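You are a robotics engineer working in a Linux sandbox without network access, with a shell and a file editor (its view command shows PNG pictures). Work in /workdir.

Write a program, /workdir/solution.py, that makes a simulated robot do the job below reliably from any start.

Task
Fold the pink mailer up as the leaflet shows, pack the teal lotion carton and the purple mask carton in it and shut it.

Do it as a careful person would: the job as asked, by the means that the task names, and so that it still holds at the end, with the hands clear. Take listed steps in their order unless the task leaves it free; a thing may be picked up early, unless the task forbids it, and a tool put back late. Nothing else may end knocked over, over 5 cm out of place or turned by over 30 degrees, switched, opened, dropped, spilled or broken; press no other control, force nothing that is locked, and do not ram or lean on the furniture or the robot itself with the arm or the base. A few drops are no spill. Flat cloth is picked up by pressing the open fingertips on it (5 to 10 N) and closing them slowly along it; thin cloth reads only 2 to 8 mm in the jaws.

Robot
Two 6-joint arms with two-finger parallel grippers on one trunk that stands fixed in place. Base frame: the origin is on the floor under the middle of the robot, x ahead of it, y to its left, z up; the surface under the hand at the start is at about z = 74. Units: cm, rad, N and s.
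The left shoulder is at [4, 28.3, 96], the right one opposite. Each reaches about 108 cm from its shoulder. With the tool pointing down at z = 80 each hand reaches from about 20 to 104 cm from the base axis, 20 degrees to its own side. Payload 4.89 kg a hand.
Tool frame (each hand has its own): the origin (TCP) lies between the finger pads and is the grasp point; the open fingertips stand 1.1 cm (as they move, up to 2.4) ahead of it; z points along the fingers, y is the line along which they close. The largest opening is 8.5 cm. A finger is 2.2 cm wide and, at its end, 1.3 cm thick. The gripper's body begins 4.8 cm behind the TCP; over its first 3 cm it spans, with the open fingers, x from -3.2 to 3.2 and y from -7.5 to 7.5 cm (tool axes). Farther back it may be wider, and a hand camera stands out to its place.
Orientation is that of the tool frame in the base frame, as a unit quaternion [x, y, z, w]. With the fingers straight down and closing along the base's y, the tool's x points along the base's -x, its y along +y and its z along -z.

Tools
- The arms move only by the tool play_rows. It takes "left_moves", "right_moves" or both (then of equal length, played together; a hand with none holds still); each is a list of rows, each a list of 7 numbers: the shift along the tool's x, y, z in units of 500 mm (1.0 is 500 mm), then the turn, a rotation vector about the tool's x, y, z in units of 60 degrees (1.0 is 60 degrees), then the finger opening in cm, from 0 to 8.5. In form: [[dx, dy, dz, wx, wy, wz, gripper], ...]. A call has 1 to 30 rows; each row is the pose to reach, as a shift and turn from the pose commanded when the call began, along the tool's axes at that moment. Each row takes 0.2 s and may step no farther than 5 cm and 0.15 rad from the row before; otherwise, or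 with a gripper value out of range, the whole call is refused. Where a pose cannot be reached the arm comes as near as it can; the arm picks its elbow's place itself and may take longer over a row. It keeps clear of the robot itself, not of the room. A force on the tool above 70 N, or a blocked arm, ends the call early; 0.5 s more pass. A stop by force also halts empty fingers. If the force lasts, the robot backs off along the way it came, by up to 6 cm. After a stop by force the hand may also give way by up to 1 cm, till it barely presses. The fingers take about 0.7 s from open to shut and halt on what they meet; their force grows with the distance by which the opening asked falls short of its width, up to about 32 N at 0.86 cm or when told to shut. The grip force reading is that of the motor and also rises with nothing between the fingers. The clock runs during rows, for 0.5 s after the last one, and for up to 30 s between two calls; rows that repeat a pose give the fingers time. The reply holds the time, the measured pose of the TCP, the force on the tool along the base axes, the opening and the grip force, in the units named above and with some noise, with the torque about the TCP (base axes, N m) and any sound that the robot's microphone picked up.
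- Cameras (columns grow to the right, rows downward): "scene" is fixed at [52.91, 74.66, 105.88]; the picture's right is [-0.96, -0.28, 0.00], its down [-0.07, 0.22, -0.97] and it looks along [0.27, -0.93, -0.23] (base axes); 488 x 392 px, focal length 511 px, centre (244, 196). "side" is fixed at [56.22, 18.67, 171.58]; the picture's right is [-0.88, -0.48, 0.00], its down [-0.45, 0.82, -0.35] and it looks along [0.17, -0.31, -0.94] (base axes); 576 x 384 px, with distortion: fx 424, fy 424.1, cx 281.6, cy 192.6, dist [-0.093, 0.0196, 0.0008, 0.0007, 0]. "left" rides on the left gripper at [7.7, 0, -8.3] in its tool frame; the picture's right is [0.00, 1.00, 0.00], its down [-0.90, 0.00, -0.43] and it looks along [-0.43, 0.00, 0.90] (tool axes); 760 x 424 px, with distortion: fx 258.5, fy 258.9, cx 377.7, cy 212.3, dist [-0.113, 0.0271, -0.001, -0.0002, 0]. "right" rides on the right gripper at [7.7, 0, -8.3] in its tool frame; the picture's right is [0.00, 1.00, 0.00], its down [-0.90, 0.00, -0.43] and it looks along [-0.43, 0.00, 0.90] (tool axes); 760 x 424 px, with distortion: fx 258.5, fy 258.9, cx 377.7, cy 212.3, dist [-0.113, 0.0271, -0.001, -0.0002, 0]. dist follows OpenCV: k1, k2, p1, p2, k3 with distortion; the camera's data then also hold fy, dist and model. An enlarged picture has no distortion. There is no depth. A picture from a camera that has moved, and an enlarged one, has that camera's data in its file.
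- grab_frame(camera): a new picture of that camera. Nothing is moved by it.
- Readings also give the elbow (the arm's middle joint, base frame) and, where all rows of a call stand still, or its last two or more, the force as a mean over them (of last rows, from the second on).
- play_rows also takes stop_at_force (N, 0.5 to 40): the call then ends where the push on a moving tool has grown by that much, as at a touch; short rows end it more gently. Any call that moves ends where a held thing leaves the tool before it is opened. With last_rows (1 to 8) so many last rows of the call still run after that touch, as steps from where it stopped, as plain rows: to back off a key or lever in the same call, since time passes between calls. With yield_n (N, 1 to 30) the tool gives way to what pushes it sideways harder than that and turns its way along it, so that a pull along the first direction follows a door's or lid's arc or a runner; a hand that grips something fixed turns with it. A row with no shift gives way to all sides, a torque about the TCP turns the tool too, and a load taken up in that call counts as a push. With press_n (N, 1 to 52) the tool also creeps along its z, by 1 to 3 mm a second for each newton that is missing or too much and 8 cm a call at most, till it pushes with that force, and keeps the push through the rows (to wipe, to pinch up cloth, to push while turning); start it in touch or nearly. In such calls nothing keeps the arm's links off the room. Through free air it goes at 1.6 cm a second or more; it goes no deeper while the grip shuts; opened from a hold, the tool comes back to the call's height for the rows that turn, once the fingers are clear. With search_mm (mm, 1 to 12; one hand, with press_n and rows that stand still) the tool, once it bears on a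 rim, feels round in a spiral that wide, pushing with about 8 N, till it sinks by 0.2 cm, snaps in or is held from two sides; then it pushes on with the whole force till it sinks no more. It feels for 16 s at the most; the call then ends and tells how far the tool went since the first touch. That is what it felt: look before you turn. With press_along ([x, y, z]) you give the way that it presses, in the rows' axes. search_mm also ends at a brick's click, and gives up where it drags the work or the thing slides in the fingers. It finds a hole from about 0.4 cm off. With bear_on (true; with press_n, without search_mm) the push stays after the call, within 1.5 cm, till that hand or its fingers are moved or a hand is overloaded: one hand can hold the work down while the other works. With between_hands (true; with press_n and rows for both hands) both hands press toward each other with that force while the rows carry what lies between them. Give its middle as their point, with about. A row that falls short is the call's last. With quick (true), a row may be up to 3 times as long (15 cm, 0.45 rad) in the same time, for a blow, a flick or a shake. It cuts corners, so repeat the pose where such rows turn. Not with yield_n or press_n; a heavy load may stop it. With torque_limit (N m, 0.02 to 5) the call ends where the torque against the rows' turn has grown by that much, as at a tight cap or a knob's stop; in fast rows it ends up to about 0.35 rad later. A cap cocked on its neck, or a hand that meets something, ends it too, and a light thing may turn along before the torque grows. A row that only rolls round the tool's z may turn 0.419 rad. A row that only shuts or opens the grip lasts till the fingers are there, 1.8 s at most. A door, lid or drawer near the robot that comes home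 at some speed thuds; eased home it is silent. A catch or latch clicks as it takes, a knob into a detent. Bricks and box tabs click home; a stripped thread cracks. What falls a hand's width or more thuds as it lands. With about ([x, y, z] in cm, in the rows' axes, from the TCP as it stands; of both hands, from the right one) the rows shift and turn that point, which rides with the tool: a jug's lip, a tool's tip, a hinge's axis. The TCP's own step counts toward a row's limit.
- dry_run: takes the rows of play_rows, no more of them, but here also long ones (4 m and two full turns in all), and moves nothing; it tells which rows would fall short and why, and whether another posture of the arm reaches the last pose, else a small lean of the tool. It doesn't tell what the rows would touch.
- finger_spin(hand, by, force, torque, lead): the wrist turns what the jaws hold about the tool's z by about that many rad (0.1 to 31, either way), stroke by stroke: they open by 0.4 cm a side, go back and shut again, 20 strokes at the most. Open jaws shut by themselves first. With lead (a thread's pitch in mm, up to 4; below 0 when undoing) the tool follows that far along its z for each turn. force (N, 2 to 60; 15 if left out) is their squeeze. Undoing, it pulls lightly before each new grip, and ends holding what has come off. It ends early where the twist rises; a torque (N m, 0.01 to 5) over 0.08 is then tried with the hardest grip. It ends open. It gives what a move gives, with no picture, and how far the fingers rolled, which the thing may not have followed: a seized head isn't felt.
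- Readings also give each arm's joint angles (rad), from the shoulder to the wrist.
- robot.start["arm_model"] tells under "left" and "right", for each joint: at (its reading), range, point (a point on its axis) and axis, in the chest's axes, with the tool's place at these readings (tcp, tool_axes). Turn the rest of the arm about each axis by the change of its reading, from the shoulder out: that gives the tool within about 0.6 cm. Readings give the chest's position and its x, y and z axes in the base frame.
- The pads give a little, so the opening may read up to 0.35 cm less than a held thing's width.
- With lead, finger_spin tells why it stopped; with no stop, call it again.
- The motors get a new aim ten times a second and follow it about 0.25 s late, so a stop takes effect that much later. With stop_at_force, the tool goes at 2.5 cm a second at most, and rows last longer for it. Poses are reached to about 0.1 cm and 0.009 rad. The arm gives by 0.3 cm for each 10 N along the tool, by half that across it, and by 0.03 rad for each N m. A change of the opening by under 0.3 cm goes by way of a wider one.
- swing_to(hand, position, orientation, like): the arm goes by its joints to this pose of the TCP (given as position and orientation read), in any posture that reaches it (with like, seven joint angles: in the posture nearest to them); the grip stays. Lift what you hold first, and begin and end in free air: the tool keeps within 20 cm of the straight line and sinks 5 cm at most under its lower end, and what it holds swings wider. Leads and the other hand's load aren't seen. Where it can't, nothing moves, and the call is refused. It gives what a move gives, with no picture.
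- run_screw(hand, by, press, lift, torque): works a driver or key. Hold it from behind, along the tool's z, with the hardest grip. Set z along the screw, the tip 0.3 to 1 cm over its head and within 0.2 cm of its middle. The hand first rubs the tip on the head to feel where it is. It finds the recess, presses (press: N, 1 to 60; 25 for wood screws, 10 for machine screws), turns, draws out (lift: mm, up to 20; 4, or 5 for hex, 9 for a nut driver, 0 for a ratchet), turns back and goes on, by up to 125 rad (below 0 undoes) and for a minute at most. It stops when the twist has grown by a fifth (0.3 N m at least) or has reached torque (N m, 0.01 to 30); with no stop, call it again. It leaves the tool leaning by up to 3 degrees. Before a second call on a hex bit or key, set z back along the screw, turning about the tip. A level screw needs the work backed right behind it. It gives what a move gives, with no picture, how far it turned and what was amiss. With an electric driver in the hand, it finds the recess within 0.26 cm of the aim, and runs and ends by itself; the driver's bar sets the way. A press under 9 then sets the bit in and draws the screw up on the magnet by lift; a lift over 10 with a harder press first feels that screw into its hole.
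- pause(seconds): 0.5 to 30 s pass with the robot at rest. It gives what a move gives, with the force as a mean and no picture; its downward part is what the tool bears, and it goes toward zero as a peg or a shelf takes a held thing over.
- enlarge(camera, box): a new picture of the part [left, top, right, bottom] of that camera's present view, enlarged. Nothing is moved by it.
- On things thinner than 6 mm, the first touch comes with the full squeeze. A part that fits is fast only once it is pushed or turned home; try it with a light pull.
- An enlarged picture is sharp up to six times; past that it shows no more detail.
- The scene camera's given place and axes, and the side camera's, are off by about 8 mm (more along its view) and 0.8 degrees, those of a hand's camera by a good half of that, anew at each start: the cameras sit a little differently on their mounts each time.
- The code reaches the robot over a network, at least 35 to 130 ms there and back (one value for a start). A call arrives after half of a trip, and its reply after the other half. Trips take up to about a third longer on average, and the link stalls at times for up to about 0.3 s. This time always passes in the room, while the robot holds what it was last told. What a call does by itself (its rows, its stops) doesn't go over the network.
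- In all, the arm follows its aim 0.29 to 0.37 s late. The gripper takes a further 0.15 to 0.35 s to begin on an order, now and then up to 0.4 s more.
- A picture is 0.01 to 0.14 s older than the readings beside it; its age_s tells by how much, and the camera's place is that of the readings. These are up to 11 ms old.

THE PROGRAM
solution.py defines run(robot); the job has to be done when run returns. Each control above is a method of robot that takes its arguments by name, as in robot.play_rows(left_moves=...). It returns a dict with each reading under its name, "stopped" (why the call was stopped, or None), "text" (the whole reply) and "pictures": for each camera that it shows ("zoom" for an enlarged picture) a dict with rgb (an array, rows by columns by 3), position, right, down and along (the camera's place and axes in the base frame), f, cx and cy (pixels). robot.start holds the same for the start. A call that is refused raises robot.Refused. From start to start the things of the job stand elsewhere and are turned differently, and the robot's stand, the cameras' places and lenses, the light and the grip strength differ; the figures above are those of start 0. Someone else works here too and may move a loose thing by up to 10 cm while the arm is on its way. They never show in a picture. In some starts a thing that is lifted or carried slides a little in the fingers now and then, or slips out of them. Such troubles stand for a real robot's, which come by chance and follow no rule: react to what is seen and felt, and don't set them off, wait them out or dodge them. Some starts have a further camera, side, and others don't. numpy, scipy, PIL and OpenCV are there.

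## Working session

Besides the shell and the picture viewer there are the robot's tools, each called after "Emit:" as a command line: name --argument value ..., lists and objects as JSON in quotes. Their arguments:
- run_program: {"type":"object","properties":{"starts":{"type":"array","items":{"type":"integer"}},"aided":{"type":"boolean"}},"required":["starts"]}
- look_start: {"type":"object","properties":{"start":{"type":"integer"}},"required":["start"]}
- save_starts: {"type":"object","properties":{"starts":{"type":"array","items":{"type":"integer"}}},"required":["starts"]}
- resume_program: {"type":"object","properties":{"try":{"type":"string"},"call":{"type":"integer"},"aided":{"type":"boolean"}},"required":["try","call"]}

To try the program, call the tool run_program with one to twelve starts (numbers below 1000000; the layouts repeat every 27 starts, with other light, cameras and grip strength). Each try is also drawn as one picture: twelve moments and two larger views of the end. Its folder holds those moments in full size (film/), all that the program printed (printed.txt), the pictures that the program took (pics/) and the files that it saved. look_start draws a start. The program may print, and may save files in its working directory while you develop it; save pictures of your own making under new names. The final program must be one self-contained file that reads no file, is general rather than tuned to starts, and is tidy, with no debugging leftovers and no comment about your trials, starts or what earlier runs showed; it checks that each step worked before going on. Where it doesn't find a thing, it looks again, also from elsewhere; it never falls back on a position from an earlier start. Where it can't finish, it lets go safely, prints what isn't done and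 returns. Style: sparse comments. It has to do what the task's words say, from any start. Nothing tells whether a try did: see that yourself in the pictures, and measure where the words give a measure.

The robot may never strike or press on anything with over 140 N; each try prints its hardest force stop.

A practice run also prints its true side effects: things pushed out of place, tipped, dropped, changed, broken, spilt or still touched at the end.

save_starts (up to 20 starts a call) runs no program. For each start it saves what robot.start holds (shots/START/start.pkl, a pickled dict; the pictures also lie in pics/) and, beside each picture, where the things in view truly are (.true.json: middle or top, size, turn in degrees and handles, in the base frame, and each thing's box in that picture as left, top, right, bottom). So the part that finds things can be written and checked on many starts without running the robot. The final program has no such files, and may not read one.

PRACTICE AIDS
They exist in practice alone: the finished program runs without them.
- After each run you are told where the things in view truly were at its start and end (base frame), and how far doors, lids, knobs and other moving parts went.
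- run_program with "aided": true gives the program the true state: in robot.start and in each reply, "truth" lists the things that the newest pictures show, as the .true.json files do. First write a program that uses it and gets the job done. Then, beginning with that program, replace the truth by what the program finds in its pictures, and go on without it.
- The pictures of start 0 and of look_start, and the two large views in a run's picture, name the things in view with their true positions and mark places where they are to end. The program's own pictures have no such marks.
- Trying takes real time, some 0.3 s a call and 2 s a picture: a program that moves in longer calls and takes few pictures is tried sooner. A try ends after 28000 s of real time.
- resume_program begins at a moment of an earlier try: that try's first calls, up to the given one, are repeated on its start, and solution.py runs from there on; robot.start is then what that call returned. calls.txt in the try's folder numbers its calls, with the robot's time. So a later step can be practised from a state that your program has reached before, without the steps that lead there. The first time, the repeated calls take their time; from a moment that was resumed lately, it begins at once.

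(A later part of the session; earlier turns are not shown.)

```bash
cd /workdir && sed -n 1,520p dev/job.py
```

```text
SURVEY = [((22, 62, 37), (-90, 10, 0)), ((22, 76, 34), (0, 0, 90)), ((22, 76, 34), (0, 0, -90))]
SECOND_SURVEY = [((36, 60, 40), (-90, 15, 0)), ((13, 64, 41), (-90, 15, 0)), ((34, 72, 37), (0, 0, 90))]
PRESS_POINTS = [(18.5, 0), (-18.5, 0), (12, 0), (-12, 0), (0, -8.5), (6, -8.5), (-6, -8.5), (0, 23.5),
                (5, 18.5), (-5, 18.5), (0, 13), (6, 8), (-6, 8), (6, 0), (-6, 0)]
MIDDLE = (0, 4.5, 0)
HANDLES = {'front': 6, 'left inner': 2.5, 'right inner': 2.5}
STOP_REACH = 86
STRETCH = .034
FREE = {'x': 9, 'y': 9, 'yaw': 20}
ROLLED = {'outer': 90, 'top': 84, 'inner': 96, 'front ear': 90, 'back ear': 90}
LIDS = [{'lid': a, 'flap': b} for a, b in ((90, 88), (0, 45), (30, 50), (58, 65), (0, 0), (25, 0), (55, 0))]


def flap_crease(lid):
    return vec(5.3 - 9.96 * sin(lid), 6.22 + 9.96 * cos(lid))


def on_wall(frame, out, up, tilt, grip=SHUT):
    """Pose with the jaws astride a wall that stands at this tilt on the frame's x axis."""
    return (*tip(frame.at(0, -out, up), frame.tool(-90, 90 - tilt, 90))[:2], grip)


def within_reach(side, p):
    return np.hypot(p[0] - 4, p[1] + 28.3 * side) < 91


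def on_side(side, angles):
    return {f'{HAND[side]} {part}': angle for part, angle in angles.items()}


def looseness(state):
    """How far each entry of the mailer's state may be from what is expected."""
    spread = dict(FREE)
    for wall in ('front', 'back'):
        if state.get(wall):
            spread[wall] = 8
            spread.update({f'{h} {wall} ear': 12 for h in HANDS if not state.get(h + ' outer')})
    if state.get('back'):
        spread.update({part: 12 if abs(state.get(part, 0)) > 20 else 2 for part in ('lid', 'flap', 'left wing', 'right wing')})
    spread.update({h + ' outer': 4 for h in HANDS if state.get(h + ' outer')})
    spread.update({h + ' inner': 10 for h in HANDS if state.get(h + ' inner') and not state.get(h + ' outer')})
    return spread


def near(a, b, distance, angle):
    return np.linalg.norm((a.origin - b.origin)[:2]) < distance and abs(wrap(a.yaw - b.yaw)) < angle


class Job:
    def __init__(self, robot):
        self.robot, self.arms = robot, Arms(robot)
        self.cameras = {h: Camera() for h in HANDS}
        self.top, self.cartons, self.strength = 74., {}, 50
        self.spot = self.mailer = self.leaflet = self.taken = None

    # Looking

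    def look(self, *hands):
        return [View(self.robot.grab_frame(camera=h)['pictures'][h], self.cameras[h]) for h in hands or HANDS]

    def tour(self, stops):
        views, floor = [], Place([0, 0, self.top])
        for point, lean in stops:
            self.arms.both(*([tip(floor.on(side).at(*point), floor.on(side).tool(*lean))] for side in HAND), step=4.5, settle=2)
            views += self.look()
        return views

    def survey(self):
        """Find the blank, calibrate both hand cameras on its outline, then find the rest."""
        anywhere = {'x': 78, 'y': 0, 'z': self.top, 'yaw': 0}
        for stops in (SURVEY, SECOND_SURVEY, SURVEY):
            views = self.tour(stops)
            for camera in self.cameras.values():
                camera.mount = np.zeros(6)
            guess = search(MAILER, views, anywhere, np.arange(52, 102, 2.5), np.arange(-40, 41, 2.5), np.arange(0, 360, 10))
            self.mailer, quality = fit(MAILER, views, guess, FREE, calibrate=True)
            self.edge = table_edge(views, self.top)
            if quality > .65 and self.edge:
                break
        else:
            raise Trouble('the flat mailer or the table edge is not found')
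        self.see_leaflet(views)
        self.home = self.leaflet and dict(self.leaflet)
        known = Plan.cover(MAILER, self.mailer)
        for carton in (TEAL, PURPLE):
            self.cartons[carton] = anywhere
            self.find_carton(carton, views)
            known |= Plan.cover(carton, self.cartons[carton])
        self.clutter = Plan.clutter(views, self.top, known) & (Plan.x > self.edge + 1)
        blocked = Plan.y[self.clutter & (Plan.x < self.edge + 28) & (Plan.distance(known) > 4)]
        right, left = blocked[blocked < -15].max(initial=-75), blocked[blocked > 15].min(initial=75)
        centre = np.clip(0, right + 41, left - 41) if left - right > 82 else (left + right) / 2
        self.spot = Place([self.edge + 7.6, centre, self.top], -90)
        self.reversed = Place([max(self.edge + 12.5, 72.5), centre, self.top], 90)

    def see_leaflet(self, views):
        guess = self.leaflet or {'x': self.edge + 43, 'y': 0, 'z': self.top, 'yaw': -90}
        xs, ys = (np.arange(-r, r + 1, 1.5) for r in ((12, 12) if self.leaflet else (19.5, 42)))
        guess = search(LEAFLET, views, guess, guess['x'] + xs, guess['y'] + ys, np.arange(-135, -44, 5))
        found, quality = fit(LEAFLET, views, guess, FREE)
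        if quality > .5:
            self.leaflet = found
        return quality > .5

    def see_carton(self, carton, views, radius):
        state = self.cartons[carton]
        for wide in (False, True):
            if wide:
                xs, ys = (np.arange(max(state[k] - radius, a), min(state[k] + radius, b), 1.5) for k, a, b in (('x', 50, 112), ('y', -62, 62)))
                state = search(carton, views, state, xs, ys, np.arange(0, 180, 15))
            found, quality = fit(carton, views, state, FREE, reaches=(9, 6, 4, 3, 3))
            if quality > .45 and agreement(carton, views, found) > 9:
                self.cartons[carton] = found
                return True
        return False

    def find_carton(self, carton, views):
        if not (self.see_carton(carton, views, 70) or any(self.see_carton(carton, self.tour(s), 70) for s in (SECOND_SURVEY, SURVEY))):
            raise Trouble(f'the {carton.name} is not found')

    def see_mailer(self, views, options=({},), radius=14, good=.55):
        """Fit each set of crease angles and keep the one that the pictures bear out, the first if in doubt."""
        for wide in (False, True):
            fits = []
            for option in options:
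                guess = {**self.mailer, **option}
                if wide:
                    steps = np.arange(-radius, radius + 1, 2.)
                    guess = search(MAILER, views, guess, guess['x'] + steps, guess['y'] + steps, guess['yaw'] + np.arange(-48, 49, 6))
                state, quality = fit(MAILER, views, guess, looseness(guess))
                fits.append((agreement(MAILER, views, state) + 4 * (not fits), quality, state))
            _, quality, state = max(fits, key=lambda f: f[0])
            if quality > good:
                self.mailer = state
                return True
        return False

    def locate(self, *options):
        """Stand by and find the mailer; from elsewhere if that fails."""
        self.stand_by()
        self.views = self.look()
        if not self.see_mailer(self.views, options or ({},)):
            self.views = self.tour(SECOND_SURVEY)
            self.stand_by()
            if not self.see_mailer(self.views, options or ({},), 24):
                raise Trouble('the mailer is not found in the shape expected')
        return place_of(self.mailer)

    def confirm(self, *hands):
        """The mailer's place once it is held; it must not have been moved since the last look."""
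        before = place_of(self.mailer)
        if not self.see_mailer(self.look(*hands)):
            return before
        if not near(before, place_of(self.mailer), 1.6, 6):
            raise Trouble('the mailer has moved')
        return place_of(self.mailer)

    def glance(self, side, *options):
        """Look with one hand while the other holds on."""
        self.stand_by(side)
        if not self.see_mailer(self.look(HAND[side]), options):
            raise Trouble('the mailer is not seen')

    # Common moves

    def stand_by(self, *sides):
        frames = [self.spot.on(side) for side in sides or HAND]
        self.arms.rest({HAND[f.side]: [tip(f.at(25, -8, 22), f.tool(-20, 25))] for f in frames})

    def retreat(self):
        """Put back what was taken, let go and back both hands out along their fingers, then up."""
        arms = self.arms
        if self.taken and arms.opening(self.taken[0]) > 2.5:
            hand, pose = self.taken
            rise = max(self.top + 11 - arms.aim[hand][0][2], 0)
            arms.move({hand: [shifted(arms.aim[hand], rise * UP), shifted(pose, 10 * UP), shifted(pose, 1.5 * UP)]}, step=2)
            arms.touch(hand, pose)
        self.taken = None
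        for hand in sorted(HANDS, key=lambda h: -arms.aim[h][0][2]):
            p, R = arms.pose(hand)
            arms.aim[hand] = p, R, arms.aim[hand][2]
            if .1 < arms.opening(hand) < 6:
                arms.move({hand: [(p, R, max(arms.opening(hand) + 1, 2.5))]}, settle=2)
            out = backed(arms.aim[hand], 7)
            arms.move({hand: [out, shifted(out, UP * np.clip(self.top + 26 - out[0][2], 0, 16))]}, step=2)

    def persist(self, what, step, done, tries=3):
        for _ in range(tries):
            try:
                step()
            except Trouble as trouble:
                print(f'{what}: {trouble}')
                self.retreat()
            if done():
                return
        raise Trouble(f'could not {what}')

    # Cartons

    def grasps(self, carton, state, leans):
        for lean in leans:
            for yaw in sorted((wrap(state['yaw']), wrap(state['yaw'] + 180)), key=abs):
                for side in sorted(HAND, key=lambda s: s * state['y']):
                    if abs(yaw) < 125:
                        yield HAND[side], yaw, lean

    def grasp_pose(self, carton, state, yaw, lean):
        frame = place_of({**state, 'yaw': yaw - 90})
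        return tip(frame.at(0, -max(lean - 15, 0) / 8, .35 + 1.1 * sin(lean)), frame.tool(-90, lean), carton.width)

    def choose_grasp(self, carton, state, leans):
        for hand, yaw, lean in self.grasps(carton, state, leans):
            pose = self.grasp_pose(carton, state, yaw, lean)
            if self.arms.reaches(hand, shifted(pose, 9 * UP), pose):
                return hand, yaw, lean

    def pick(self, carton, leans):
        """Take the carton across its width; gives the hand and the tool's lean."""
        arms, wide = self.arms, min(carton.width + 3, OPEN)
        state = self.cartons[carton]
        grasp = self.choose_grasp(carton, state, leans)
        if not grasp:
            raise Trouble(f'the {carton.name} is out of reach')
        hand, yaw, lean = grasp
        pose = (*self.grasp_pose(carton, state, yaw, lean)[:2], wide)
        arms.go(hand, shifted(pose, UP * 20 - 5 * vec(1, 0, 0)), shifted(pose, 9 * UP), settle=2)
        self.see_carton(carton, self.look(hand), 14)
        now = self.cartons[carton]
        yaw += (now['yaw'] - yaw + 90) % 180 - 90
        if np.hypot(now['x'] - state['x'], now['y'] - state['y']) > 2 or abs(yaw - grasp[1]) > 15:
            raise Trouble(f'the {carton.name} has moved')
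        pose = (*self.grasp_pose(carton, now, yaw, lean)[:2], wide)
        arms.go(hand, shifted(pose, 3 * UP), step=2.5)
        arms.ease(hand, pose)
        if abs(arms.grip(hand, carton.width - 1) - carton.width) > .55:
            arms.grip(hand, wide)
            raise Trouble(f'the {carton.name} is not in the fingers')
        self.taken = hand, arms.aim[hand]
        arms.shift(hand, 3.5 * UP, step=1.5, carrying=True)
        return hand, lean

    def work_zone(self):
        """Table cells over which the blank and the fingers will pass."""
        x, y = Plan.x - self.edge, Plan.y - self.spot.origin[1]
        zone = (np.abs(y) < 36) & (x < 12) | (np.hypot(x - 9.5, y) < 24.5)
        blank = place_of(self.mailer)
        for _ in range(8):
            way = self.plan_stroke(blank, self.reversed)[0]
            for blank in way:
                zone |= Plan.cover(MAILER, state_of(blank))
            if near(blank, self.reversed, 1, 2):
                break
        return zone

    def park(self, carton, zone):
        arms, state = self.arms, self.cartons[carton]
        room = np.minimum(Plan.distance(zone) - 1.5, Plan.distance(self.clutter) - 5.5)
        if self.leaflet:
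            x, y = Plan.local(place_of(self.leaflet))
            room = np.minimum(room, np.maximum(np.abs(x) - LEAFLET.width / 2, -y) - 10)
        for other in set(self.cartons) - {carton}:
            room = np.minimum(room, Plan.distance(Plan.cover(other, self.cartons[other])) - 4)
        spots = [{**state, 'x': self.edge + x, 'y': y, 'yaw': 0} for x in range(12, 27, 2) for y in range(-58, 59, 2)]
        spots.sort(key=lambda s: np.hypot(s['x'] - state['x'], s['y'] - state['y']) - 30 * min(room[Plan.cover(carton, s)].min(), 0))
        hand, lean = self.pick(carton, (carton.lean, 20, 30))
        spot = next((s for s in spots[:12] if arms.reaches(hand, self.grasp_pose(carton, s, 0, min(lean, carton.lean)))), spots[0])
        pose = (*self.grasp_pose(carton, spot, 0, lean)[:2], arms.aim[hand][2])
        arms.go(hand, shifted(pose, 3.5 * UP), shifted(pose, 1.5 * UP), step=2.5, carrying=True)
        arms.touch(hand, pose)
        self.cartons[carton], self.taken = spot, None
        arms.grip(hand, carton.width + 2)
        arms.shift(hand, 14 * UP)

    def clear_way(self, swept=None):
        """Move aside each carton in the swept cells; without them, each that is in the way or too far off for packing."""
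        for carton in self.cartons:
            def clear():
                state = self.cartons[carton]
                if swept is not None:
                    return not swept[Plan.cover(carton, state)].any()
                return (Plan.distance(self.work_zone())[Plan.cover(carton, state)].min() > .5
                        and self.choose_grasp(carton, state, [carton.lean]))

            def move():
                self.park(carton, self.work_zone() | (False if swept is None else swept))

            def moved():
                self.locate()
                self.see_leaflet(self.views)
                self.find_carton(carton, self.views)
                return clear()

            if not clear():
                self.persist(f'move the {carton.name} aside', move, moved, 4)

    def put_in(self, carton):
        """The teal carton goes on the floor against the back wall, the purple one across it."""
        arms = self.arms
        hand, _ = self.pick(carton, [carton.lean])
        side, grip = -1 if hand == 'left' else 1, arms.aim[hand][2]
        y, z, lean, roll = (.4, .78, 10, 0) if carton is TEAL else (-.5, 4.1, 20, 90)

        def at(frame, x, y, z):
            return (*tip(frame.at(x, y, z), frame.tool(-90, lean, roll), carton.width)[:2], grip)

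        frame = place_of(self.mailer).on(side)
        arms.go(hand, at(frame, 23, -1, 4.5), at(frame, 17, -1, 8.3), step=2.5, settle=2, carrying=True)
        self.see_mailer(self.look(HAND[-side]))
        frame = place_of(self.mailer).on(side)
        arms.go(hand, at(frame, 17, -1, 8.3), at(frame, 0, -1, 8.3), at(frame, 0, y, 7.8), step=2, carrying=True)
        arms.touch(hand, at(frame, 0, y, z), step=.6)
        if arms.pose(hand)[0][2] > at(frame, 0, y, z + .9)[0][2]:
            raise Trouble(f'the {carton.name} does not go in')
        self.taken = None
        arms.grip(hand, carton.width + 1)
        arms.go(hand, backed(arms.aim[hand], 2), backed(arms.aim[hand], 12), step=2)

    def is_inside(self, carton, box):
        frame = box.on(-1 if box.origin[1] > 0 else 1)
        hand = HAND[frame.side]
        self.arms.go(hand, tip(frame.at(2, 1, 26), frame.tool(-90, 10)), settle=2)
        view, = self.look(hand)
        self.stand_by(frame.side)
        x, y = np.meshgrid(np.arange(-7.75, 8, .5), np.arange(-4.75, 5, .5))
        opening = box.origin + np.dstack([x, y, 0 * x + 6.2]) @ box.axes.T
        return sample(view.colours[carton.colour][0], view.project(opening)).sum() / 4 > 6

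    def pack(self, carton):
        def packed():
            if self.is_inside(carton, self.locate()):
                return True
            self.find_carton(carton, self.views)

        self.see_carton(carton, self.views, 14)
        self.persist(f'pack the {carton.name}', lambda: self.put_in(carton), packed, 4)
        del self.cartons[carton]

    # Freeing the blank from the leaflet's stand

    def catch(self, beyond=-.5):
        """Where along the stand the blank reaches under it, and how deep."""
        if self.leaflet:
            x, y, _ = place_of(self.leaflet).local(MAILER.rim(self.mailer)).T
            under = (np.abs(x) < LEAFLET.width / 2) & (y > beyond)
            if under.any():
                depth = y[under].max()
                ends = x[under & (y > min(.2, depth - .1)) & ((y < 1.2) | (np.abs(x) > LEAFLET.width / 2 - .7))]
                return (ends.min() + ends.max()) / 2 if len(ends) else x[under].mean(), depth

    def catch_point(self):
        return place_of(self.leaflet).at(self.catch()[0], 0, 0)

    def crease(self, wall):
        """Frame on the middle of a wall's crease, its y pointing into the blank."""
        blank, (_, point, (x, y), _) = place_of(self.mailer), PANELS[wall]
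        return Place(blank.at(*point, CARD / 2), blank.yaw + np.degrees(np.arctan2(x, -y)))

    def far_wall(self):
        def merit(crease):
            return crease.dir(0, 1, 0) @ (unit(self.catch_point() - crease.origin) + vec(.5, 0, 0))

        return max(HANDLES, key=lambda wall: merit(self.crease(wall)))

    def handle(self, wall):
        """Point of the crease from which a pull is square to the wall, as far as the board allows."""
        crease = self.crease(wall)
        x, y, _ = crease.local(self.catch_point())
        skew, slant = wrap(self.leaflet['yaw'] - crease.yaw), 10 if wall == 'front' else 25
        x += y * np.tan(np.radians(np.clip(skew - np.clip(skew, -slant, slant), -45, 45)))
        return Place(crease.at(np.clip(x, -HANDLES[wall], HANDLES[wall]), 0, 0), crease.yaw)

    def see_both(self, *options):
        self.locate(*options)
        if not (self.see_leaflet(self.views) or self.see_leaflet(self.tour(SURVEY[:1]))):
            raise Trouble('the leaflet is not seen')

    def draw_out(self, wall):
        """Slide the blank, and the stand with it, until the wall overhangs the table."""
        for extra in range(2, 8):
            handle, blank = self.handle(wall), place_of(self.mailer)
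            draw = handle.at(0, -2.4, 0)[0] + abs(handle.dir(1.1, 0, 0)[0]) + .5 - self.edge
            _log('  NOTE draw', wall, round(draw, 1))
            if draw < 0:
                return
            self.slide(Place(blank.origin - vec(1.05 * draw + extra, 0, 0), blank.yaw), exact=False)
            self.leaflet['x'] += (self.mailer['x'] - blank.origin[0]) / 2
            self.see_both()
            if not self.catch():
                return
        raise Trouble('the blank does not slide')

    def take_wall(self, wall, side):
        """Bend the overhanging wall upright and seat the fingertips in its crease, where it cannot pull out."""
        arms, hand = self.arms, HAND[side]
        frame, then, origin = self.handle(wall).on(side), arms.last['time'], self.crease(wall).origin
        arms.go(hand, shifted(on_wall(frame, 3, .2, 50, OPEN), 9 * UP), settle=1)
        self.see_mailer(self.look())
        moved = self.crease(wall).origin - origin
        if np.linalg.norm(moved) > 5:
            raise Trouble('the mailer has moved')
        moved *= 1 + 4.5 / (arms.last['time'] - then + 1)
        frame = Place(frame.origin + moved, self.crease(wall).yaw, side)
        out = max(.4, (frame.origin[0] + abs(frame.dir(1.1, 0, 0)[0]) + .4 - self.edge) / frame.dir(0, 1, 0)[0] - 3)
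        arms.go(hand, on_wall(frame, 3, .2, 50, OPEN))
        arms.go(hand, on_wall(frame, out, .2, 50, OPEN), on_wall(frame, .6, 1.5, 50, 7.5), on_wall(frame, 1.4, 2, 50), step=.7, settle=2)
        arms.grip(hand, SHUT)
        seat = Place(np.maximum(frame.origin, [self.edge + 2.5, -99, 0]), frame.yaw, side)
        arms.go(hand, on_wall(frame, 0, 3.4, 90), on_wall(seat, 0, 3.4, 90), step=1, turn=.1)
        self.pinch(hand)
        arms.go(hand, on_wall(seat, 0, 3.4, 90, .9), on_wall(seat, 0, 3.4, 90, .9), on_wall(seat, 0, -.15, 90, .9), step=.5, settle=2)
        self.pinch(hand)
        arms.go(hand, on_wall(seat, 0, .3, 100), turn=.1)
        self.mailer[wall] = 100
        self.move_both(self.handle(wall), seat.on(1))

    def move_both(self, old, new):
        for state in (self.mailer, self.leaflet):
            state.update(state_of(Place(new.at(*old.local(place_of(state).origin)), state['yaw'] + wrap(new.yaw - old.yaw))))

    def regrip(self, frame):
        arms, hand = self.arms, HAND[frame.side]
        across = frame.local(arms.fingertips(hand))[0]
        wide = on_wall(frame, .7, .6, 85, 8)
        arms.go(hand, shifted(wide, frame.dir(across, 0, 0)), settle=3)
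        arms.go(hand, wide, on_wall(frame, 0, .2, 90), step=1.5, settle=1)
        self.pinch(hand)
        arms.go(hand, on_wall(frame, 0, .3, 100), turn=.1)

    def on_board(self, leaflet, along, R, height):
        """Pose with the open fingertips against the leaflet's board."""
        board, slope = place_of(leaflet), LEAFLET.slope
        point = board.at(along, height * cos(slope), .4 + height * sin(slope))
        return against(point, board.dir(0, -sin(slope), cos(slope)), R, OPEN)

    def set_stop(self, side):
        """Bring the stand straight before its old place and set this side's fingertips on it, astride the catch."""
        arms, hand, along = self.arms, HAND[side], np.clip(self.catch()[0], -15.5, 15.5)
        now, home = place_of(self.leaflet), place_of(self.home)
        x, y, _ = home.at(along, 0, 0)
        board = Place(home.origin + vec(4 + np.sqrt(STOP_REACH ** 2 - (y + 28.3 * side) ** 2) - x, 0, 0), home.yaw)
        p, R, grip = arms.aim[HAND[-side]]
        arms.go(HAND[-side], (board.at(*now.local(p)), rz(board.yaw - now.yaw) @ R, grip), step=1.2, turn=.04)
        self.move_both(now, board)
        normal = board.dir(0, -sin(LEAFLET.slope), cos(LEAFLET.slope))
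        stop = self.on_board(self.leaflet, along, rotv(normal * np.radians(-22 * side)) @ board.tool(-90, 6), 3)
        arms.go(hand, shifted(stop, board.dir(0, -2.5, 3)), shifted(stop, board.dir(0, -2, 0)))
        arms.touch(hand, shifted(stop, board.dir(0, 2, 0)), newtons=6, step=.5)

    def strain(self, hand, rise):
        """Pull along a line that rises by this angle, the harder the less the card gives; it often only creeps."""
        arms, catch, level = self.arms, self.catch_point(), self.arms.aim[hand]
        out = unit((arms.fingertips(hand) - catch) * [1, 1, 0])
        axis = np.cross(out, UP)
        arc = [swung(swung(level, arms.fingertips(hand), axis, -a / 2), catch, axis, a) for a in np.linspace(0, rise, 4)]
        arms.go(hand, *arc, step=2, turn=.08)
        way, until, newtons, gone = rotv(axis * np.radians(rise)) @ out, arms.last['time'] + 120, 14, 0
        while arms.last['time'] < until and gone < 5:
            twist = arms.last[hand + '_moment'][2]
            pose = swung(arms.aim[hand], arms.fingertips(hand), UP, np.sign(twist) * (abs(twist) > .3))
            stopped = arms.move({hand: [pose]}, settle=20, press_n=newtons, press_along=[float(v) for v in way @ arms.aim[hand][1]], bear_on=True)
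            before, gone = gone, (arms.pose(hand)[0] - arc[-1][0]) @ way - STRETCH * max(-arms.force(hand) @ way, 0)
            _log(f"  PULL t{arms.last['time'] - until + 120:.0f} {gone:.2f} A{-arms.force(hand) @ way:.0f},{arms.force(hand) @ pose[1][:, 0]:.0f} g{arms.opening(hand):.2f} M{twist:.1f} B{arms.force(HAND[1 if hand == 'left' else -1])[2]:.0f}", stopped or '')
            if arms.opening(hand) > .8:
                newtons = self.strength = max(newtons - 5, 28)
            if stopped or not .1 < arms.opening(hand) < 1.3:
                break
            if gone - before < .4:
                newtons = min(newtons + 9, self.strength)
        turned = arms.aim[hand][1] @ arc[-1][1].T
        arms.rest({hand: [shifted(arms.aim[hand], STRETCH * (arms.force(hand) @ way) * way)]}, step=1)
        arms.go(hand, *[(p + gone * out, turned @ R, SHUT) for p, R, _ in arc[::-1]], step=2, turn=.08)
        self.mailer.update(state_of(Place(place_of(self.mailer).origin + gone * out, self.mailer['yaw'])))

    def watch(self, side, along):
        """Look at blank and stand while this side's hand holds the wall."""
        arms, other = self.arms, HAND[-side]
        board = place_of(self.leaflet).on(-side)
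        beside = 10 + max(board.local(arms.fingertips(HAND[side]))[0], -side * along)
        high = tip(board.at(beside, -13, 18), board.tool(-45, 25), OPEN)
        arms.rest({other: [backed(arms.aim[other], 4), high] if arms.opening(other) > 6 else [high]})
        views = self.look(other)
        if not (self.see_mailer(views, good=.4) and self.see_leaflet(views)):
            raise Trouble('the blank and the stand are not both seen')

    def push_leaflet(self, side):
        arms, hand, ahead = self.arms, HAND[side], place_of(self.leaflet).dir(0, 1, 0)
        now, goal = (self.on_board(state, 0, place_of(state).tool(-90, 38), 5) for state in (self.leaflet, self.home))
        arms.go(hand, shifted(now, 8 * UP - 4 * ahead), shifted(now, -2 * ahead))
        arms.move({hand: [now, shifted(goal, -ahead)]}, step=1, stop_at_force=20)
        self.leaflet = {**self.home, 'x': self.home['x'] + (arms.aim[hand][0] - goal[0])[0]}
        arms.go(hand, backed(arms.aim[hand], 4), shifted(backed(arms.aim[hand], 8), 8 * UP))

    def room(self):
        """How far the blank can go toward the stand."""
        x, y, _ = place_of(self.leaflet).local(MAILER.rim(self.mailer)).T
        return max(-y[np.abs(x) < LEAFLET.width / 2 + 3].max(initial=-30) - 2, 0)

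    def lay_down(self, wall, side):
        """Slide the blank back onto the table, after making room for it if need be, and let go."""
        arms, hand = self.arms, HAND[side]
        if not self.catch() and place_of(self.mailer).at(*MIDDLE)[0] + self.room() < self.edge + 5:
            self.push_leaflet(-side)
        shift = vec(np.clip(self.edge + 4 - arms.fingertips(hand)[0], 0, 30 if self.catch() else self.room()), 0, 0)
        arms.shift(hand, shift, step=1.5)
        self.mailer.update({wall: 55, 'x': self.mailer['x'] + shift[0]})
        arms.grip(hand, 8)
        arms.shift(hand, 12 * UP)

    def pull_free(self):
        """One hand holds the blank by the wall opposite the catch and pulls; the other keeps the stand from following."""
        arms, wall = self.arms, self.far_wall()
        self.draw_out(wall)
        if not self.catch():
            return
        side = 1 if self.crease(wall).dir(0, 1, 0)[1] > 0 else -1
        hand, (along, _), depths = HAND[side], self.catch(), []
        self.take_wall(wall, side)
        for _ in range(12):
```

```bash
cd /workdir && sed -n 520,993p dev/job.py
```

```text
        for _ in range(12):
            self.watch(side, along)
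            _log('  NOTE held', hand, 't', round(arms.last['time']), self.crease(wall).local(arms.fingertips(hand)).round(1), 'skew', round(wrap(self.leaflet['yaw'] - self.crease(wall).yaw)), self.catch() and self.crease(wall).local(self.catch_point()).round(1))
            if not self.catch() or len(depths) > 3 and self.catch()[1] > depths[-3] - .4:
                break
            along, depth = self.catch()
            depths.append(depth)
            handle = self.handle(wall).on(side)
            if np.linalg.norm(handle.local(arms.fingertips(hand)) - .3 * UP) > 1.6 or arms.opening(hand) > .6:
                self.regrip(handle)
            self.set_stop(-side)
            self.strain(hand, 10 if wall == 'front' else 26)
        self.lay_down(wall, side)

    def flatten(self):
        """Press a wall that served as a handle flat again."""
        for wall in HANDLES:
            crease = self.crease(wall)
            if self.mailer.get(wall, 0) > 30 and self.edge + 1.5 < crease.origin[0] < 82:
                side = -1 if crease.origin[1] > 0 else 1
                R = rz(min((wrap(crease.yaw + k) for k in (0, 180)), key=abs)) @ DOWN
                self.arms.go(HAND[side], tip(crease.at(0, 1.3, 14), R, 7.5), tip(crease.at(0, 1.3, 5), R, 7.5))
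                self.arms.go(HAND[side], tip(crease.at(0, 1.3, 2), R, 7.5), tip(crease.at(0, -.4, -.5), R, 7.5), step=.6)
                self.arms.wait(8)
                self.lift_off(HAND[side])
                self.locate({wall: 16}, {wall: 50})

    def free_blank(self):
        def free():
            self.see_both()
            return not self.catch()

        def back():
            self.see_both()
            return near(place_of(self.leaflet), place_of(self.home), 3.2, 12)

        if self.catch():
            try:
                self.persist('free the blank from the leaflet', self.pull_free, free, 1)
            finally:
                if not self.catch() and not back():
                    self.persist('put the leaflet back', lambda: self.push_leaflet(-1 if self.home['y'] > 0 else 1), back)

    # Moving the mailer

    def plan_stroke(self, blank, goal):
        """Largest part of the way to the goal that two fingertips pressed on the blank can slide it."""
        start, end, turn = blank.at(*MIDDLE), goal.at(*MIDDLE), wrap(goal.yaw - blank.yaw)
        if np.linalg.norm(end - start) > 5 and abs(turn) > 15:
            turn = 0.
        best = None
        for part in np.linspace(1, .1, 10):
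            if abs(turn * part) > 62:
                continue
            way = []
            for t in np.linspace(0, part, 9):
                yaw = blank.yaw + turn * t
                way.append(Place(start + (end - start) * t - rz(yaw) @ MIDDLE, yaw))
            tracks = [np.array([w.at(x, y, CARD) for w in way]) for x, y in PRESS_POINTS]
            tracks = [t for t in tracks if t[:, 0].min() > self.edge + 2.5 and t[:, 0].max() < self.edge + 30]
            for a in [t for t in tracks if all(within_reach(-1, p) for p in t)]:
                for b in [t for t in tracks if all(within_reach(1, p) for p in t)]:
                    span = np.linalg.norm(a[0] - b[0])
                    score = part * min(span, 34) ** 1.5 + .01 * span
                    if (a - b)[:, 1].min() > 15 and (best is None or score > best[0]):
                        best = score, way, (a, b), turn * part
        if best is None:
            raise Trouble('the blank is out of reach')
        return best[1:]

    def slide(self, goal, exact=True):
        arms, blank = self.arms, place_of(self.mailer)
        way, tracks, turn = self.plan_stroke(blank, goal)
        ways = []
        for side, track in zip(HAND, tracks):
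            rolls = np.linspace(-turn / 2, turn / 2, len(track)) * side
            ways.append([against(p, UP, self.spot.on(side).tool(-45, 24, r)) for p, r in zip(track, rolls)])
        arms.both(*([shifted(w[0], 11 * UP)] for w in ways), settle=2)
        if exact:
            self.confirm()
        arms.both(*([shifted(w[0], 2.5 * UP)] for w in ways), step=2.5)
        if arms.move({h: [shifted(w[0], .6 * UP)] for h, w in zip(HANDS, ways)}, step=1, stop_at_force=5):
            raise Trouble('something lies on the blank')
        if not (arms.move({h: [shifted(w[0], -.75 * UP)] for h, w in zip(HANDS, ways)}, step=.4, settle=1)
                or arms.move({h: [shifted(p, -.75 * UP) for p in w[1:]] for h, w in zip(HANDS, ways)}, step=.8, settle=1)):
            self.mailer.update(state_of(way[-1]))
        arms.run({h: [shifted(arms.aim[h], rise * UP) for rise in (.75, 1.5, 2.8, 11)] for h in HANDS})

    def bring_to_edge(self):
        def in_place():
            blank = self.locate()
            off = blank.origin - self.reversed.origin
            self.see_leaflet(self.views)
            for carton in self.cartons:
                self.see_carton(carton, self.views, 12)
            return abs(wrap(blank.yaw - self.reversed.yaw)) < 6 and abs(off[0]) < 1.5 and abs(off[1]) < 2.5

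        def stroke():
            if self.catch(.6):
                self.free_blank()
            self.flatten()
            self.clear_way()
            self.slide(self.reversed)

        self.free_blank()
        if not in_place():
            self.persist('slide the blank to the edge', stroke, in_place, 8)
        self.flatten()

    def carry(self):
        """Carry the mailer by its upright tuck flap to where its front wall overhangs the table."""
        arms, box, goal = self.arms, place_of(self.mailer), self.spot
        side = -1 if box.origin[1] > 0 else 1
        hand, turn = HAND[side], wrap(goal.yaw - box.yaw)
        if abs(turn) > 150 and turn * side > 0:
            turn -= 360 * side
        rolls = [wrap(box.yaw + k) for k in (0, 180)]
        R = rz(min(rolls, key=lambda r: max(abs(r), abs(r + turn)) - .3 * side * r)) @ DOWN
        flap = MAILER.point(self.mailer, 'flap', 0, 26.5)
        arms.go(hand, shifted(arms.aim[hand], 6 * UP), tip(flap + 6 * UP, R, OPEN), tip(flap + 1 * UP, R, OPEN))
        arms.ease(hand, tip(flap - 3.2 * UP, R, OPEN))
        self.pinch(hand)
        held = box.local(arms.aim[hand][0]) * [1, 0, 1] + [0, 5.45, 0]
        way = [(Place(goal.origin, box.yaw + turn * t).at(*held) + 1.2 * UP, rz(turn * t) @ R, SHUT) for t in np.linspace(0, 1, 2 + int(abs(turn) / 16))]
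        arms.go(hand, shifted(arms.aim[hand], 1.2 * UP), *way, shifted(way[-1], -1.2 * UP), step=1.6, turn=.1, settle=1, carrying=True)
        self.mailer.update(state_of(goal))
        arms.grip(hand, OPEN)
        arms.shift(hand, 7 * UP)

    def put_in_place(self, depth=3.5, angle=9):
        def in_place():
            off = place_of(self.mailer).origin - self.spot.origin
            return abs(off[0]) < depth and abs(off[1]) < 3.5 and abs(wrap(self.mailer['yaw'] - self.spot.yaw)) < angle

        if not in_place() and max(abs(self.mailer.get(part, 0)) for part in ('lid', 'flap')) < 15:
            self.persist('carry the mailer into place', self.carry, lambda: self.locate() and in_place(), 4)
        return place_of(self.mailer)

    # Holding

    def pinch(self, hand):
        if not .1 < self.arms.grip(hand, SHUT) < .7:
            raise Trouble('the card is not between the fingers')

    def hold_front(self, side, slack=3., height=2.8, opening=4.5):
        """The hand opposite the working side pinches the front wall and presses the box down."""
        box = self.put_in_place()
        arms, frame, hand = self.arms, box.on(side), HAND[-side]
        pose = (*tip(frame.at(-2.7, -5.15, height), frame.tool(180, 30, -90), 4.5)[:2], opening)
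        pose = swung(pose, box.at(0, -5.15, .12), box.dir(1, 0, 0), slack)
        lean = frame.dir(0, -6.1 * cos(min(self.mailer['front'] + slack, 90)), 0)
        arms.go(hand, shifted(backed(pose, 10), frame.dir(0, -1, 0)), shifted(backed(pose, 5), lean), step=2.5)
        arms.ease(hand, shifted(backed(pose, 2), lean), pose)
        self.pinch(hand)
        arms.bear(hand, 14)
        return self.confirm(HAND[side]).on(side)

    def hold_top(self, side):
        """Two fingertips press on a side wall's outer edge, clear of the lid."""
        arms, frame, hand = self.arms, self.put_in_place().on(side), HAND[side]
        pose = tip(frame.at(9.45, -1.2, 6.2), frame.tool(0, 18, 90), 5)
        arms.go(hand, shifted(pose, frame.dir(4, 0, 8)), shifted(pose, .8 * UP), step=2.5, settle=1)
        arms.bear(hand, 20)
        return self.confirm(HAND[-side]).on(-side)

    def lift_off(self, hand):
        pose = self.arms.aim[hand]
        self.arms.go(hand, shifted(pose, .8 * UP), shifted(pose, 2 * UP), shifted(backed(pose, 6), 8 * UP))

    def let_go(self, hand, opening=4.5, back=9):
        self.arms.grip(hand, opening)
        self.arms.go(hand, backed(self.arms.aim[hand], back), step=2.5)

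    # Folding

    def fold_wall(self, wall):
        """Lift the near wall where it overhangs the table and crease it well past upright."""
        arms, side = self.arms, -1 if self.mailer['y'] > 0 else 1
        pusher, holder = HAND[side], HAND[-side]
        length, x, low, overlap, turn = (21.45, -4.5, 56, 2.4, 180) if wall == 'back' else (6.05, -6.3, 35, 1.8, 0)
        frame = Place(place_of(self.mailer).origin, self.mailer['yaw'] - turn, side)
        hold = against(frame.at(-13.4, 2.3, CARD), UP, frame.tool(180, 56, 90))
        arms.go(holder, shifted(hold, 10 * UP), shifted(hold, 1 * UP), settle=1)
        arms.bear(holder, 22)
        frame = Place(self.confirm(pusher).origin, self.mailer['yaw'] - turn, side)

        def push(angle, radius):
            normal = frame.dir(0, -sin(angle), -cos(angle))
            point = frame.at(x, -5.15 - radius * cos(angle), .12 + radius * sin(angle)) + normal * .12
            return against(point, normal, frame.tool(-90, np.interp(angle, [35, 80, 95, 150], [35, low, low, 35])))

        far = length - overlap + .9
        under = shifted(push(0, far), -(1.45 * overlap + 1.2) * UP)
        before = shifted(under, frame.dir(0, -3.5, 0))
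        arms.go(pusher, shifted(before, 14 * UP), before, settle=1)
        arms.ease(pusher, under, short=1.2)
        arms.go(pusher, *[push(a, far) for a in (0, 15, 30, 45, 60, 75, 85)], *[push(a, 4.4) for a in range(90, 140, 8)], step=1.4)
        arms.go(pusher, push(165, 4.4), step=.4)
        arms.wait(10)
        arms.go(pusher, *[push(a, 4.4) for a in np.linspace(165, 70, 6)], backed(push(70, 4.4), 6), step=1.2)
        self.lift_off(holder)

    def raise_wall(self, wall):
        def fold():
            if wall == 'front':
                self.put_in_place(.7, 4)
            elif not self.mailer.get(wall):
                self.bring_to_edge()
            self.fold_wall(wall)

        def upright():
            ears = {f'{h} {wall} ear': -12 for h in HANDS}
            self.locate(*[{wall: a, **ears} for a in (88, 70, 45)], {wall: 0, **dict.fromkeys(ears, 0)})
            return self.mailer[wall] > 80

        self.persist(f'fold the {wall} wall up', fold, upright)

    def fold_ears(self, frame):
        arms, hand = self.arms, HAND[frame.side]

        def push(end, angle):
            toward, lean, roll, radius, z = (-20, 12, 0, 3.2, 2.4) if end < 0 else (
                np.interp(angle, [45, 75, 110, 145], v) for v in
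                ([0, -25, -55, -75], [48, 37, 26, 24], [90, 62, 25, 0], [3.9, 3.7, 3.2, 3.2], [1.9, 2.2, 2.4, 2.4]))
            normal = frame.dir(sin(angle), end * cos(angle), 0)
            point = frame.at(8.49 + radius * cos(angle), end * (5.3 - radius * sin(angle)), z) + normal * .12
            return against(point, normal, frame.tool(toward, lean, roll))

        start = shifted(push(1, -30), frame.dir(0, 2, 0))
        outside = shifted(start, frame.dir(6, 0, 1))
        arms.go(hand, shifted(outside, frame.dir(4, -6, 6)), outside, start, step=2.5)
        arms.go(hand, *[push(1, a) for a in np.linspace(-30, 158, 13)], step=.8)
        arms.wait(5)
        arms.go(hand, *[push(1, a) for a in (140, 120, 100, 80)], step=.45)
        arms.shift(hand, frame.dir(2.3, 0, 0))
        start = shifted(push(-1, -30), frame.dir(0, -2, 0))
        arms.go(hand, shifted(arms.aim[hand], frame.dir(0, -2, 7)), shifted(start, 7 * UP), start, step=2.5)
        arms.go(hand, *[push(-1, a) for a in np.linspace(-30, 158, 13)], step=.8)
        arms.wait(5)
        arms.go(hand, *[push(-1, a) for a in (140, 120, 100, 80)], step=.45)
        arms.go(hand, shifted(arms.aim[hand], frame.dir(1.5, 0, 0)), shifted(arms.aim[hand], frame.dir(3.5, 0, 7)), step=2)

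    def turn_ears_in(self, side):
        def fold():
            self.fold_ears(self.hold_front(side))
            self.let_go(HAND[-side])

        def folded():
            self.locate(*[on_side(side, {'front ear': a, 'back ear': b}) for a in (85, 20) for b in (85, 20)])
            return min(self.mailer[f'{HAND[side]} {wall} ear'] for wall in ('front', 'back')) > 60

        self.persist(f'fold the {HAND[side]} ears in', fold, folded)

    def right_back_wall(self, frame):
        """Push the lid from behind until the back wall stands upright."""
        arms, hand = self.arms, HAND[frame.side]

        def push(angle):
            normal = frame.dir(0, sin(angle), -cos(angle))
            return against(frame.at(10.8, 5.15 + 11 * cos(angle), 11 * sin(angle)) + normal * .12, normal, frame.tool(0, 50, 90))

        outside = frame.dir(5, 0, 2)
        arms.go(hand, shifted(push(58), outside), push(58), *[push(a) for a in (70, 80, 90, 96)], step=2.5, settle=1)
        arms.go(hand, push(80), shifted(push(80), outside), step=2.5)

    def nudge_ears(self, frame):
        """An ear that has sprung out would jam the rising wall."""
        arms, hand = self.arms, HAND[frame.side]
        for y, z in ((-1.8, 7), (1.8, 0)):
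            outside, inside = (against(frame.at(x, y, 2), frame.dir(1, 0, 0), frame.tool(-50, 28)) for x in (11, 7.9))
            arms.go(hand, shifted(outside, frame.dir(z / 3, 0, z)), outside, step=2.5)
            arms.go(hand, inside, step=.8, settle=2)
            arms.go(hand, shifted(inside, frame.dir(1.6, 0, 0)), step=.3)
        arms.go(hand, outside, shifted(outside, frame.dir(4, -2, 4)))

    def roll_side(self, frame):
        """Raise the side wall, roll its inner wall over and press the tab into its slot."""
        arms, hand, holder = self.arms, HAND[frame.side], HAND[-frame.side]

        def lead(x, z, lean, grip):
            """Pose with the tip of the finger nearer the box at (x, z)."""
            R = rotv(np.cross(UP, frame.dir(1, 0, 0)) * np.radians(lean)) @ frame.tool(-90, 10)
            return tip(frame.at(x, -.6, z) + frame.dir(cos(lean), 0, -sin(lean)) * (grip / 2 + .375), R, grip)

        def raising(angle):
            lean, grip = np.interp(angle, [20, 90], [45, 28]), np.interp(angle, [45, 90], [0, 5.5])
            return lead(8.82 + 10.2 * cos(angle) + .5 * sin(angle), 10.2 * sin(angle) - .3 * cos(angle) - .3, lean, grip)

        def tucking(angle):
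            lean, first = np.interp(angle, [0, 90, 135, 170], [28, 22, 12, 0]), min(angle, 90)
            gap = .12 + .375 * abs(cos(angle + lean))
            x = 8.82 - .68 * sin(first) - 4.1 * sin(angle) + gap * cos(angle)
            z = 6.22 + .68 * cos(first) + 4.1 * cos(angle) + gap * sin(angle)
            return lead(x, z + np.interp(angle, [150, 180], [-.3, .5]), lean, 5.5 if angle < 70 else min(5.5, (9.05 - x) / cos(lean) - .375))

        level = (*arms.pose(holder), SHUT)
        pivot = frame.at(-8.9 if self.mailer.get(holder + ' outer') else -21.5, 0, 0)
        tilt = np.degrees(5.6 / np.linalg.norm(frame.at(21.6, 0, 0) - pivot))
        half, full = (swung(level, pivot, np.cross(frame.dir(1, 0, 0), UP), a) for a in (tilt / 2, tilt))
        under = lead(19.4, 2.1, 45, SHUT)
        outside = shifted(under, frame.dir(5.5, 0, 0))
        arms.go(hand, shifted(outside, 8 * UP), outside)
        arms.go(holder, half, full, step=.6, settle=1)
        arms.go(hand, under, step=1.5)
        arms.go(holder, half, level, step=.6)
        arms.bear(holder, 16)
        arms.go(hand, *[raising(a) for a in range(20, 91, 10)], step=1.2)
        for part in ((15, 30, 45), (60, 75, 90), (105, 120, 135)):
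            arms.go(hand, *[tucking(a) for a in part], step=.5, settle=2)
        for rise in (0, .7, 1.4):
            for part in ((145, 155), (165, 172), (180,)):
                arms.go(hand, *[shifted(tucking(a), rise * UP) for a in part], step=.5, settle=2)
            if arms.grip(hand, .4) < 1.4:
                break
            arms.go(hand, *[shifted(tucking(a), (rise + .7) * UP) for a in (165, 150, 135)], step=.5, settle=2)
        else:
            raise Trouble('the inner wall has not rolled in')
        arms.shift(hand, -1.5 * UP, step=.3, settle=2)
        arms.grip(hand, 3)
        arms.shift(hand, 6.5 * UP, step=2)

    def press_home(self, frame):
        arms, hand = self.arms, HAND[frame.side]
        pose = tip(frame.at(8.45, -.6, 6.4), frame.tool(-90, 10))
        arms.go(hand, shifted(pose, 2 * UP), settle=3)
        arms.go(hand, shifted(pose, -.85 * UP), step=.4, settle=3)
        arms.go(hand, shifted(pose, 1 * UP), shifted(pose, 7 * UP), step=1.5)

    def lock_side(self, side):
        def roll():
            frame = self.hold_front(side)
            if not self.mailer.get(HAND[-side] + ' outer'):
                self.right_back_wall(frame)
            self.nudge_ears(frame)
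            self.roll_side(frame)
            self.let_go(HAND[-side])
            self.press_home(frame)

        def locked():
            others = [(0, 0, 0), (40, 0, 0), (50, 40, 40), (75, 50, 50)]
            self.locate(on_side(side, ROLLED), *[on_side(side, dict(zip(ROLLED, angles))) for angles in others])
            return self.mailer[HAND[side] + ' inner'] == ROLLED['inner'] and self.mailer[HAND[side] + ' outer'] > 85

        self.persist(f'lock the {HAND[side]} side wall', roll, locked)

    def fold_wing(self, frame):
        arms, hand = self.arms, HAND[frame.side]

        def push(angle, radius=4.3):
            normal = frame.dir(sin(angle), cos(angle), 0)
            point = frame.at(7.7 + radius * cos(angle), np.interp(angle, [100, 170], [4.8, 5.6]) - radius * sin(angle), 11.6) + normal * .12
            toward, lean, roll = (np.interp(angle, [0, 20, 60, 100, 150], v) for v in
                                  ([0, 0, -25, -60, -85], [50, 46, 34, 26, 28], [90, 90, 60, 25, 0]))
            return against(point, normal, frame.tool(toward, lean, roll))

        start = shifted(push(0), frame.dir(0, 2.6, 0))
        outside = shifted(start, frame.dir(5, 0, 2))
        arms.go(hand, shifted(outside, frame.dir(3, -4, 4)), outside, start, step=2.5)
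        for part in np.linspace(0, 180, 18).reshape(6, 3):
            arms.go(hand, *[push(a) for a in part], step=.8)
        arms.wait(4)
        out = shifted(push(85), frame.dir(2, 0, 0))
        arms.go(hand, *[push(a) for a in (160, 140, 120, 100, 85)], out, shifted(out, frame.dir(4, -3, 5)), step=1.2)

    def turn_wing_in(self, side):
        name = HAND[side] + ' wing'

        def fold():
            self.fold_wing(self.hold_front(side, -1.5, 3.9, 2.8))
            self.let_go(HAND[-side], 2.5)

        self.persist(f'fold the {name} in', fold, lambda: self.locate(*[{name: a} for a in (96, 60, 25, 0)]) and self.mailer[name] > 84)

    def lid_angle(self):
        return self.mailer['back'] + self.mailer.get('lid', 0) - 90

    def fold_flap(self, frame):
        arms, hand = self.arms, HAND[frame.side]

        def hold(lid, lean, grip=SHUT):
            y, z = flap_crease(lid) + 2.2 * vec(-sin(lean), cos(lean))
            return (*tip(frame.at(1.5, y, z), frame.tool(-90, lean, 90), 7)[:2], grip)

        lid = max(self.lid_angle(), 0)
        lean = np.clip(lid + self.mailer.get('flap', 0), 0, 75)
        pinch = hold(lid, lean, 7)
        arms.go(hand, shifted(backed(pinch, 8), frame.dir(8, -4, 0)), backed(pinch, 6), step=2.5)
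        arms.ease(hand, pinch)
        self.pinch(hand)
        way = [hold(lid + (-13 - lid) * t, lean + (81 - lean) * t) for t in np.linspace(0, 1, 13)]
        arms.go(hand, *way, step=1.5, turn=.1)
        arms.wait(8)
        arms.go(hand, hold(-8, 45), turn=.1)
        self.let_go(hand, 5)

    def shut_lid(self, frame):
        arms, hand = self.arms, HAND[frame.side]

        def jaws(lid, flap=None, lean=0.):
            """One fingertip on the lid behind the flap's crease, the other on the flap or wide open."""
            crease, below, grip = flap_crease(lid), np.interp(lid, [0, 40], [1.3, 2.4]), OPEN
            back = crease + below * vec(sin(lid), -cos(lid)) + .12 * vec(cos(lid), sin(lid))
            if flap is not None:
                a = lid + flap
                span = back - crease - vec(.12 * cos(a) - 3.4 * sin(a), .12 * sin(a) + 3.4 * cos(a))
                lean, grip = np.degrees(np.arctan2(span[1], span[0])), np.linalg.norm(span)
            y, z = back - grip / 2 * vec(cos(lean), sin(lean))
            return tip(frame.at(0, y, z - np.interp(lid, [20, 50], [0, .45])), frame.tool(-90, lean, 90), grip)

        first = min(self.lid_angle() - 8, 45)
        above = shifted(jaws(first, lean=12), 7.5 * UP)
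        arms.go(hand, shifted(above, frame.dir(8, -7, 2)), shifted(above, frame.dir(0, -4, 1)), above, step=2.5)
        arms.ease(hand, jaws(first))
        arms.go(hand, *[jaws(first + (50 - first) * t, lean=-14 * t ** .5) for t in np.linspace(0, 1, 7)], step=.8)
        for part in ((40, 52, 64, 75), (90, 100, 110)):
            arms.go(hand, *[jaws(50, a) for a in part], step=.5, turn=.07, settle=1)
        arms.go(hand, jaws(55, 110), jaws(60, 110), jaws(65, 108), step=.5, turn=.07, settle=1)
        arms.go(hand, jaws(66, lean=20), *[jaws(a, lean=10) for a in (72, 80, 86, 91)], step=.5, turn=.07)
        arms.wait(10)
        arms.go(hand, shifted(arms.aim[hand], 2 * UP), step=1)
        arms.shift(hand, 12 * UP)

    def right_front_wall(self, frame):
        """The tuck flap spreads the front wall on its way in; push it back against the flap."""
        arms, hand = self.arms, HAND[frame.side]
        outside, home = (against(frame.at(0, y, 4.2), frame.dir(0, -1, 0), frame.tool(-90, 30)) for y in (-8.5, -5.1))
        arms.go(hand, shifted(outside, 7 * UP), outside, step=2.5)
        arms.touch(hand, home, newtons=12, step=.5)
        arms.wait(2)
        arms.go(hand, outside, shifted(outside, 9 * UP), step=1.5)

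    def close(self):
        def shut():
            side = -1 if self.mailer['y'] > 0 else 1
            frame = self.hold_top(-side)
            if self.mailer.get('flap', 0) < 30:
                self.fold_flap(frame)
                self.glance(side, *LIDS[1:])
            if self.mailer['flap'] < 30:
                raise Trouble('the tuck flap is not folded')
            self.shut_lid(frame)
            self.glance(side, *LIDS)
            if self.mailer['lid'] > 75:
                self.right_front_wall(frame)
            self.lift_off(HAND[-side])

        self.persist('shut the lid', shut, lambda: self.locate(*LIDS) and self.mailer['lid'] > 75)

    def steps(self):
        yield 'find the things', self.survey
        for wall in ('back', 'front'):
            yield f'fold the {wall} wall up', lambda: self.raise_wall(wall)
        for side in (1, -1):
            yield f'fold the {HAND[side]} ears in', lambda: self.turn_ears_in(side)
        for side in (-1, 1):
            yield f'lock the {HAND[side]} side wall', lambda: self.lock_side(side)
        for carton in (TEAL, PURPLE):
            yield f'pack the {carton.name}', lambda: self.pack(carton)
        for side in (1, -1):
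            yield f'fold the {HAND[side]} wing in', lambda: self.turn_wing_in(side)
        yield 'shut the lid', self.close


def run(robot):
    job = Job(robot)
    steps = job.steps()
    for what, step in steps:
        try:
            step()
        except (Trouble, robot.Refused) as trouble:
            print(f'Stopped: {trouble}. Not done: ' + ', '.join([what] + [later for later, _ in steps]) + '.')
            job.retreat()
            return
    print('The mailer is folded, packed and shut.')
```

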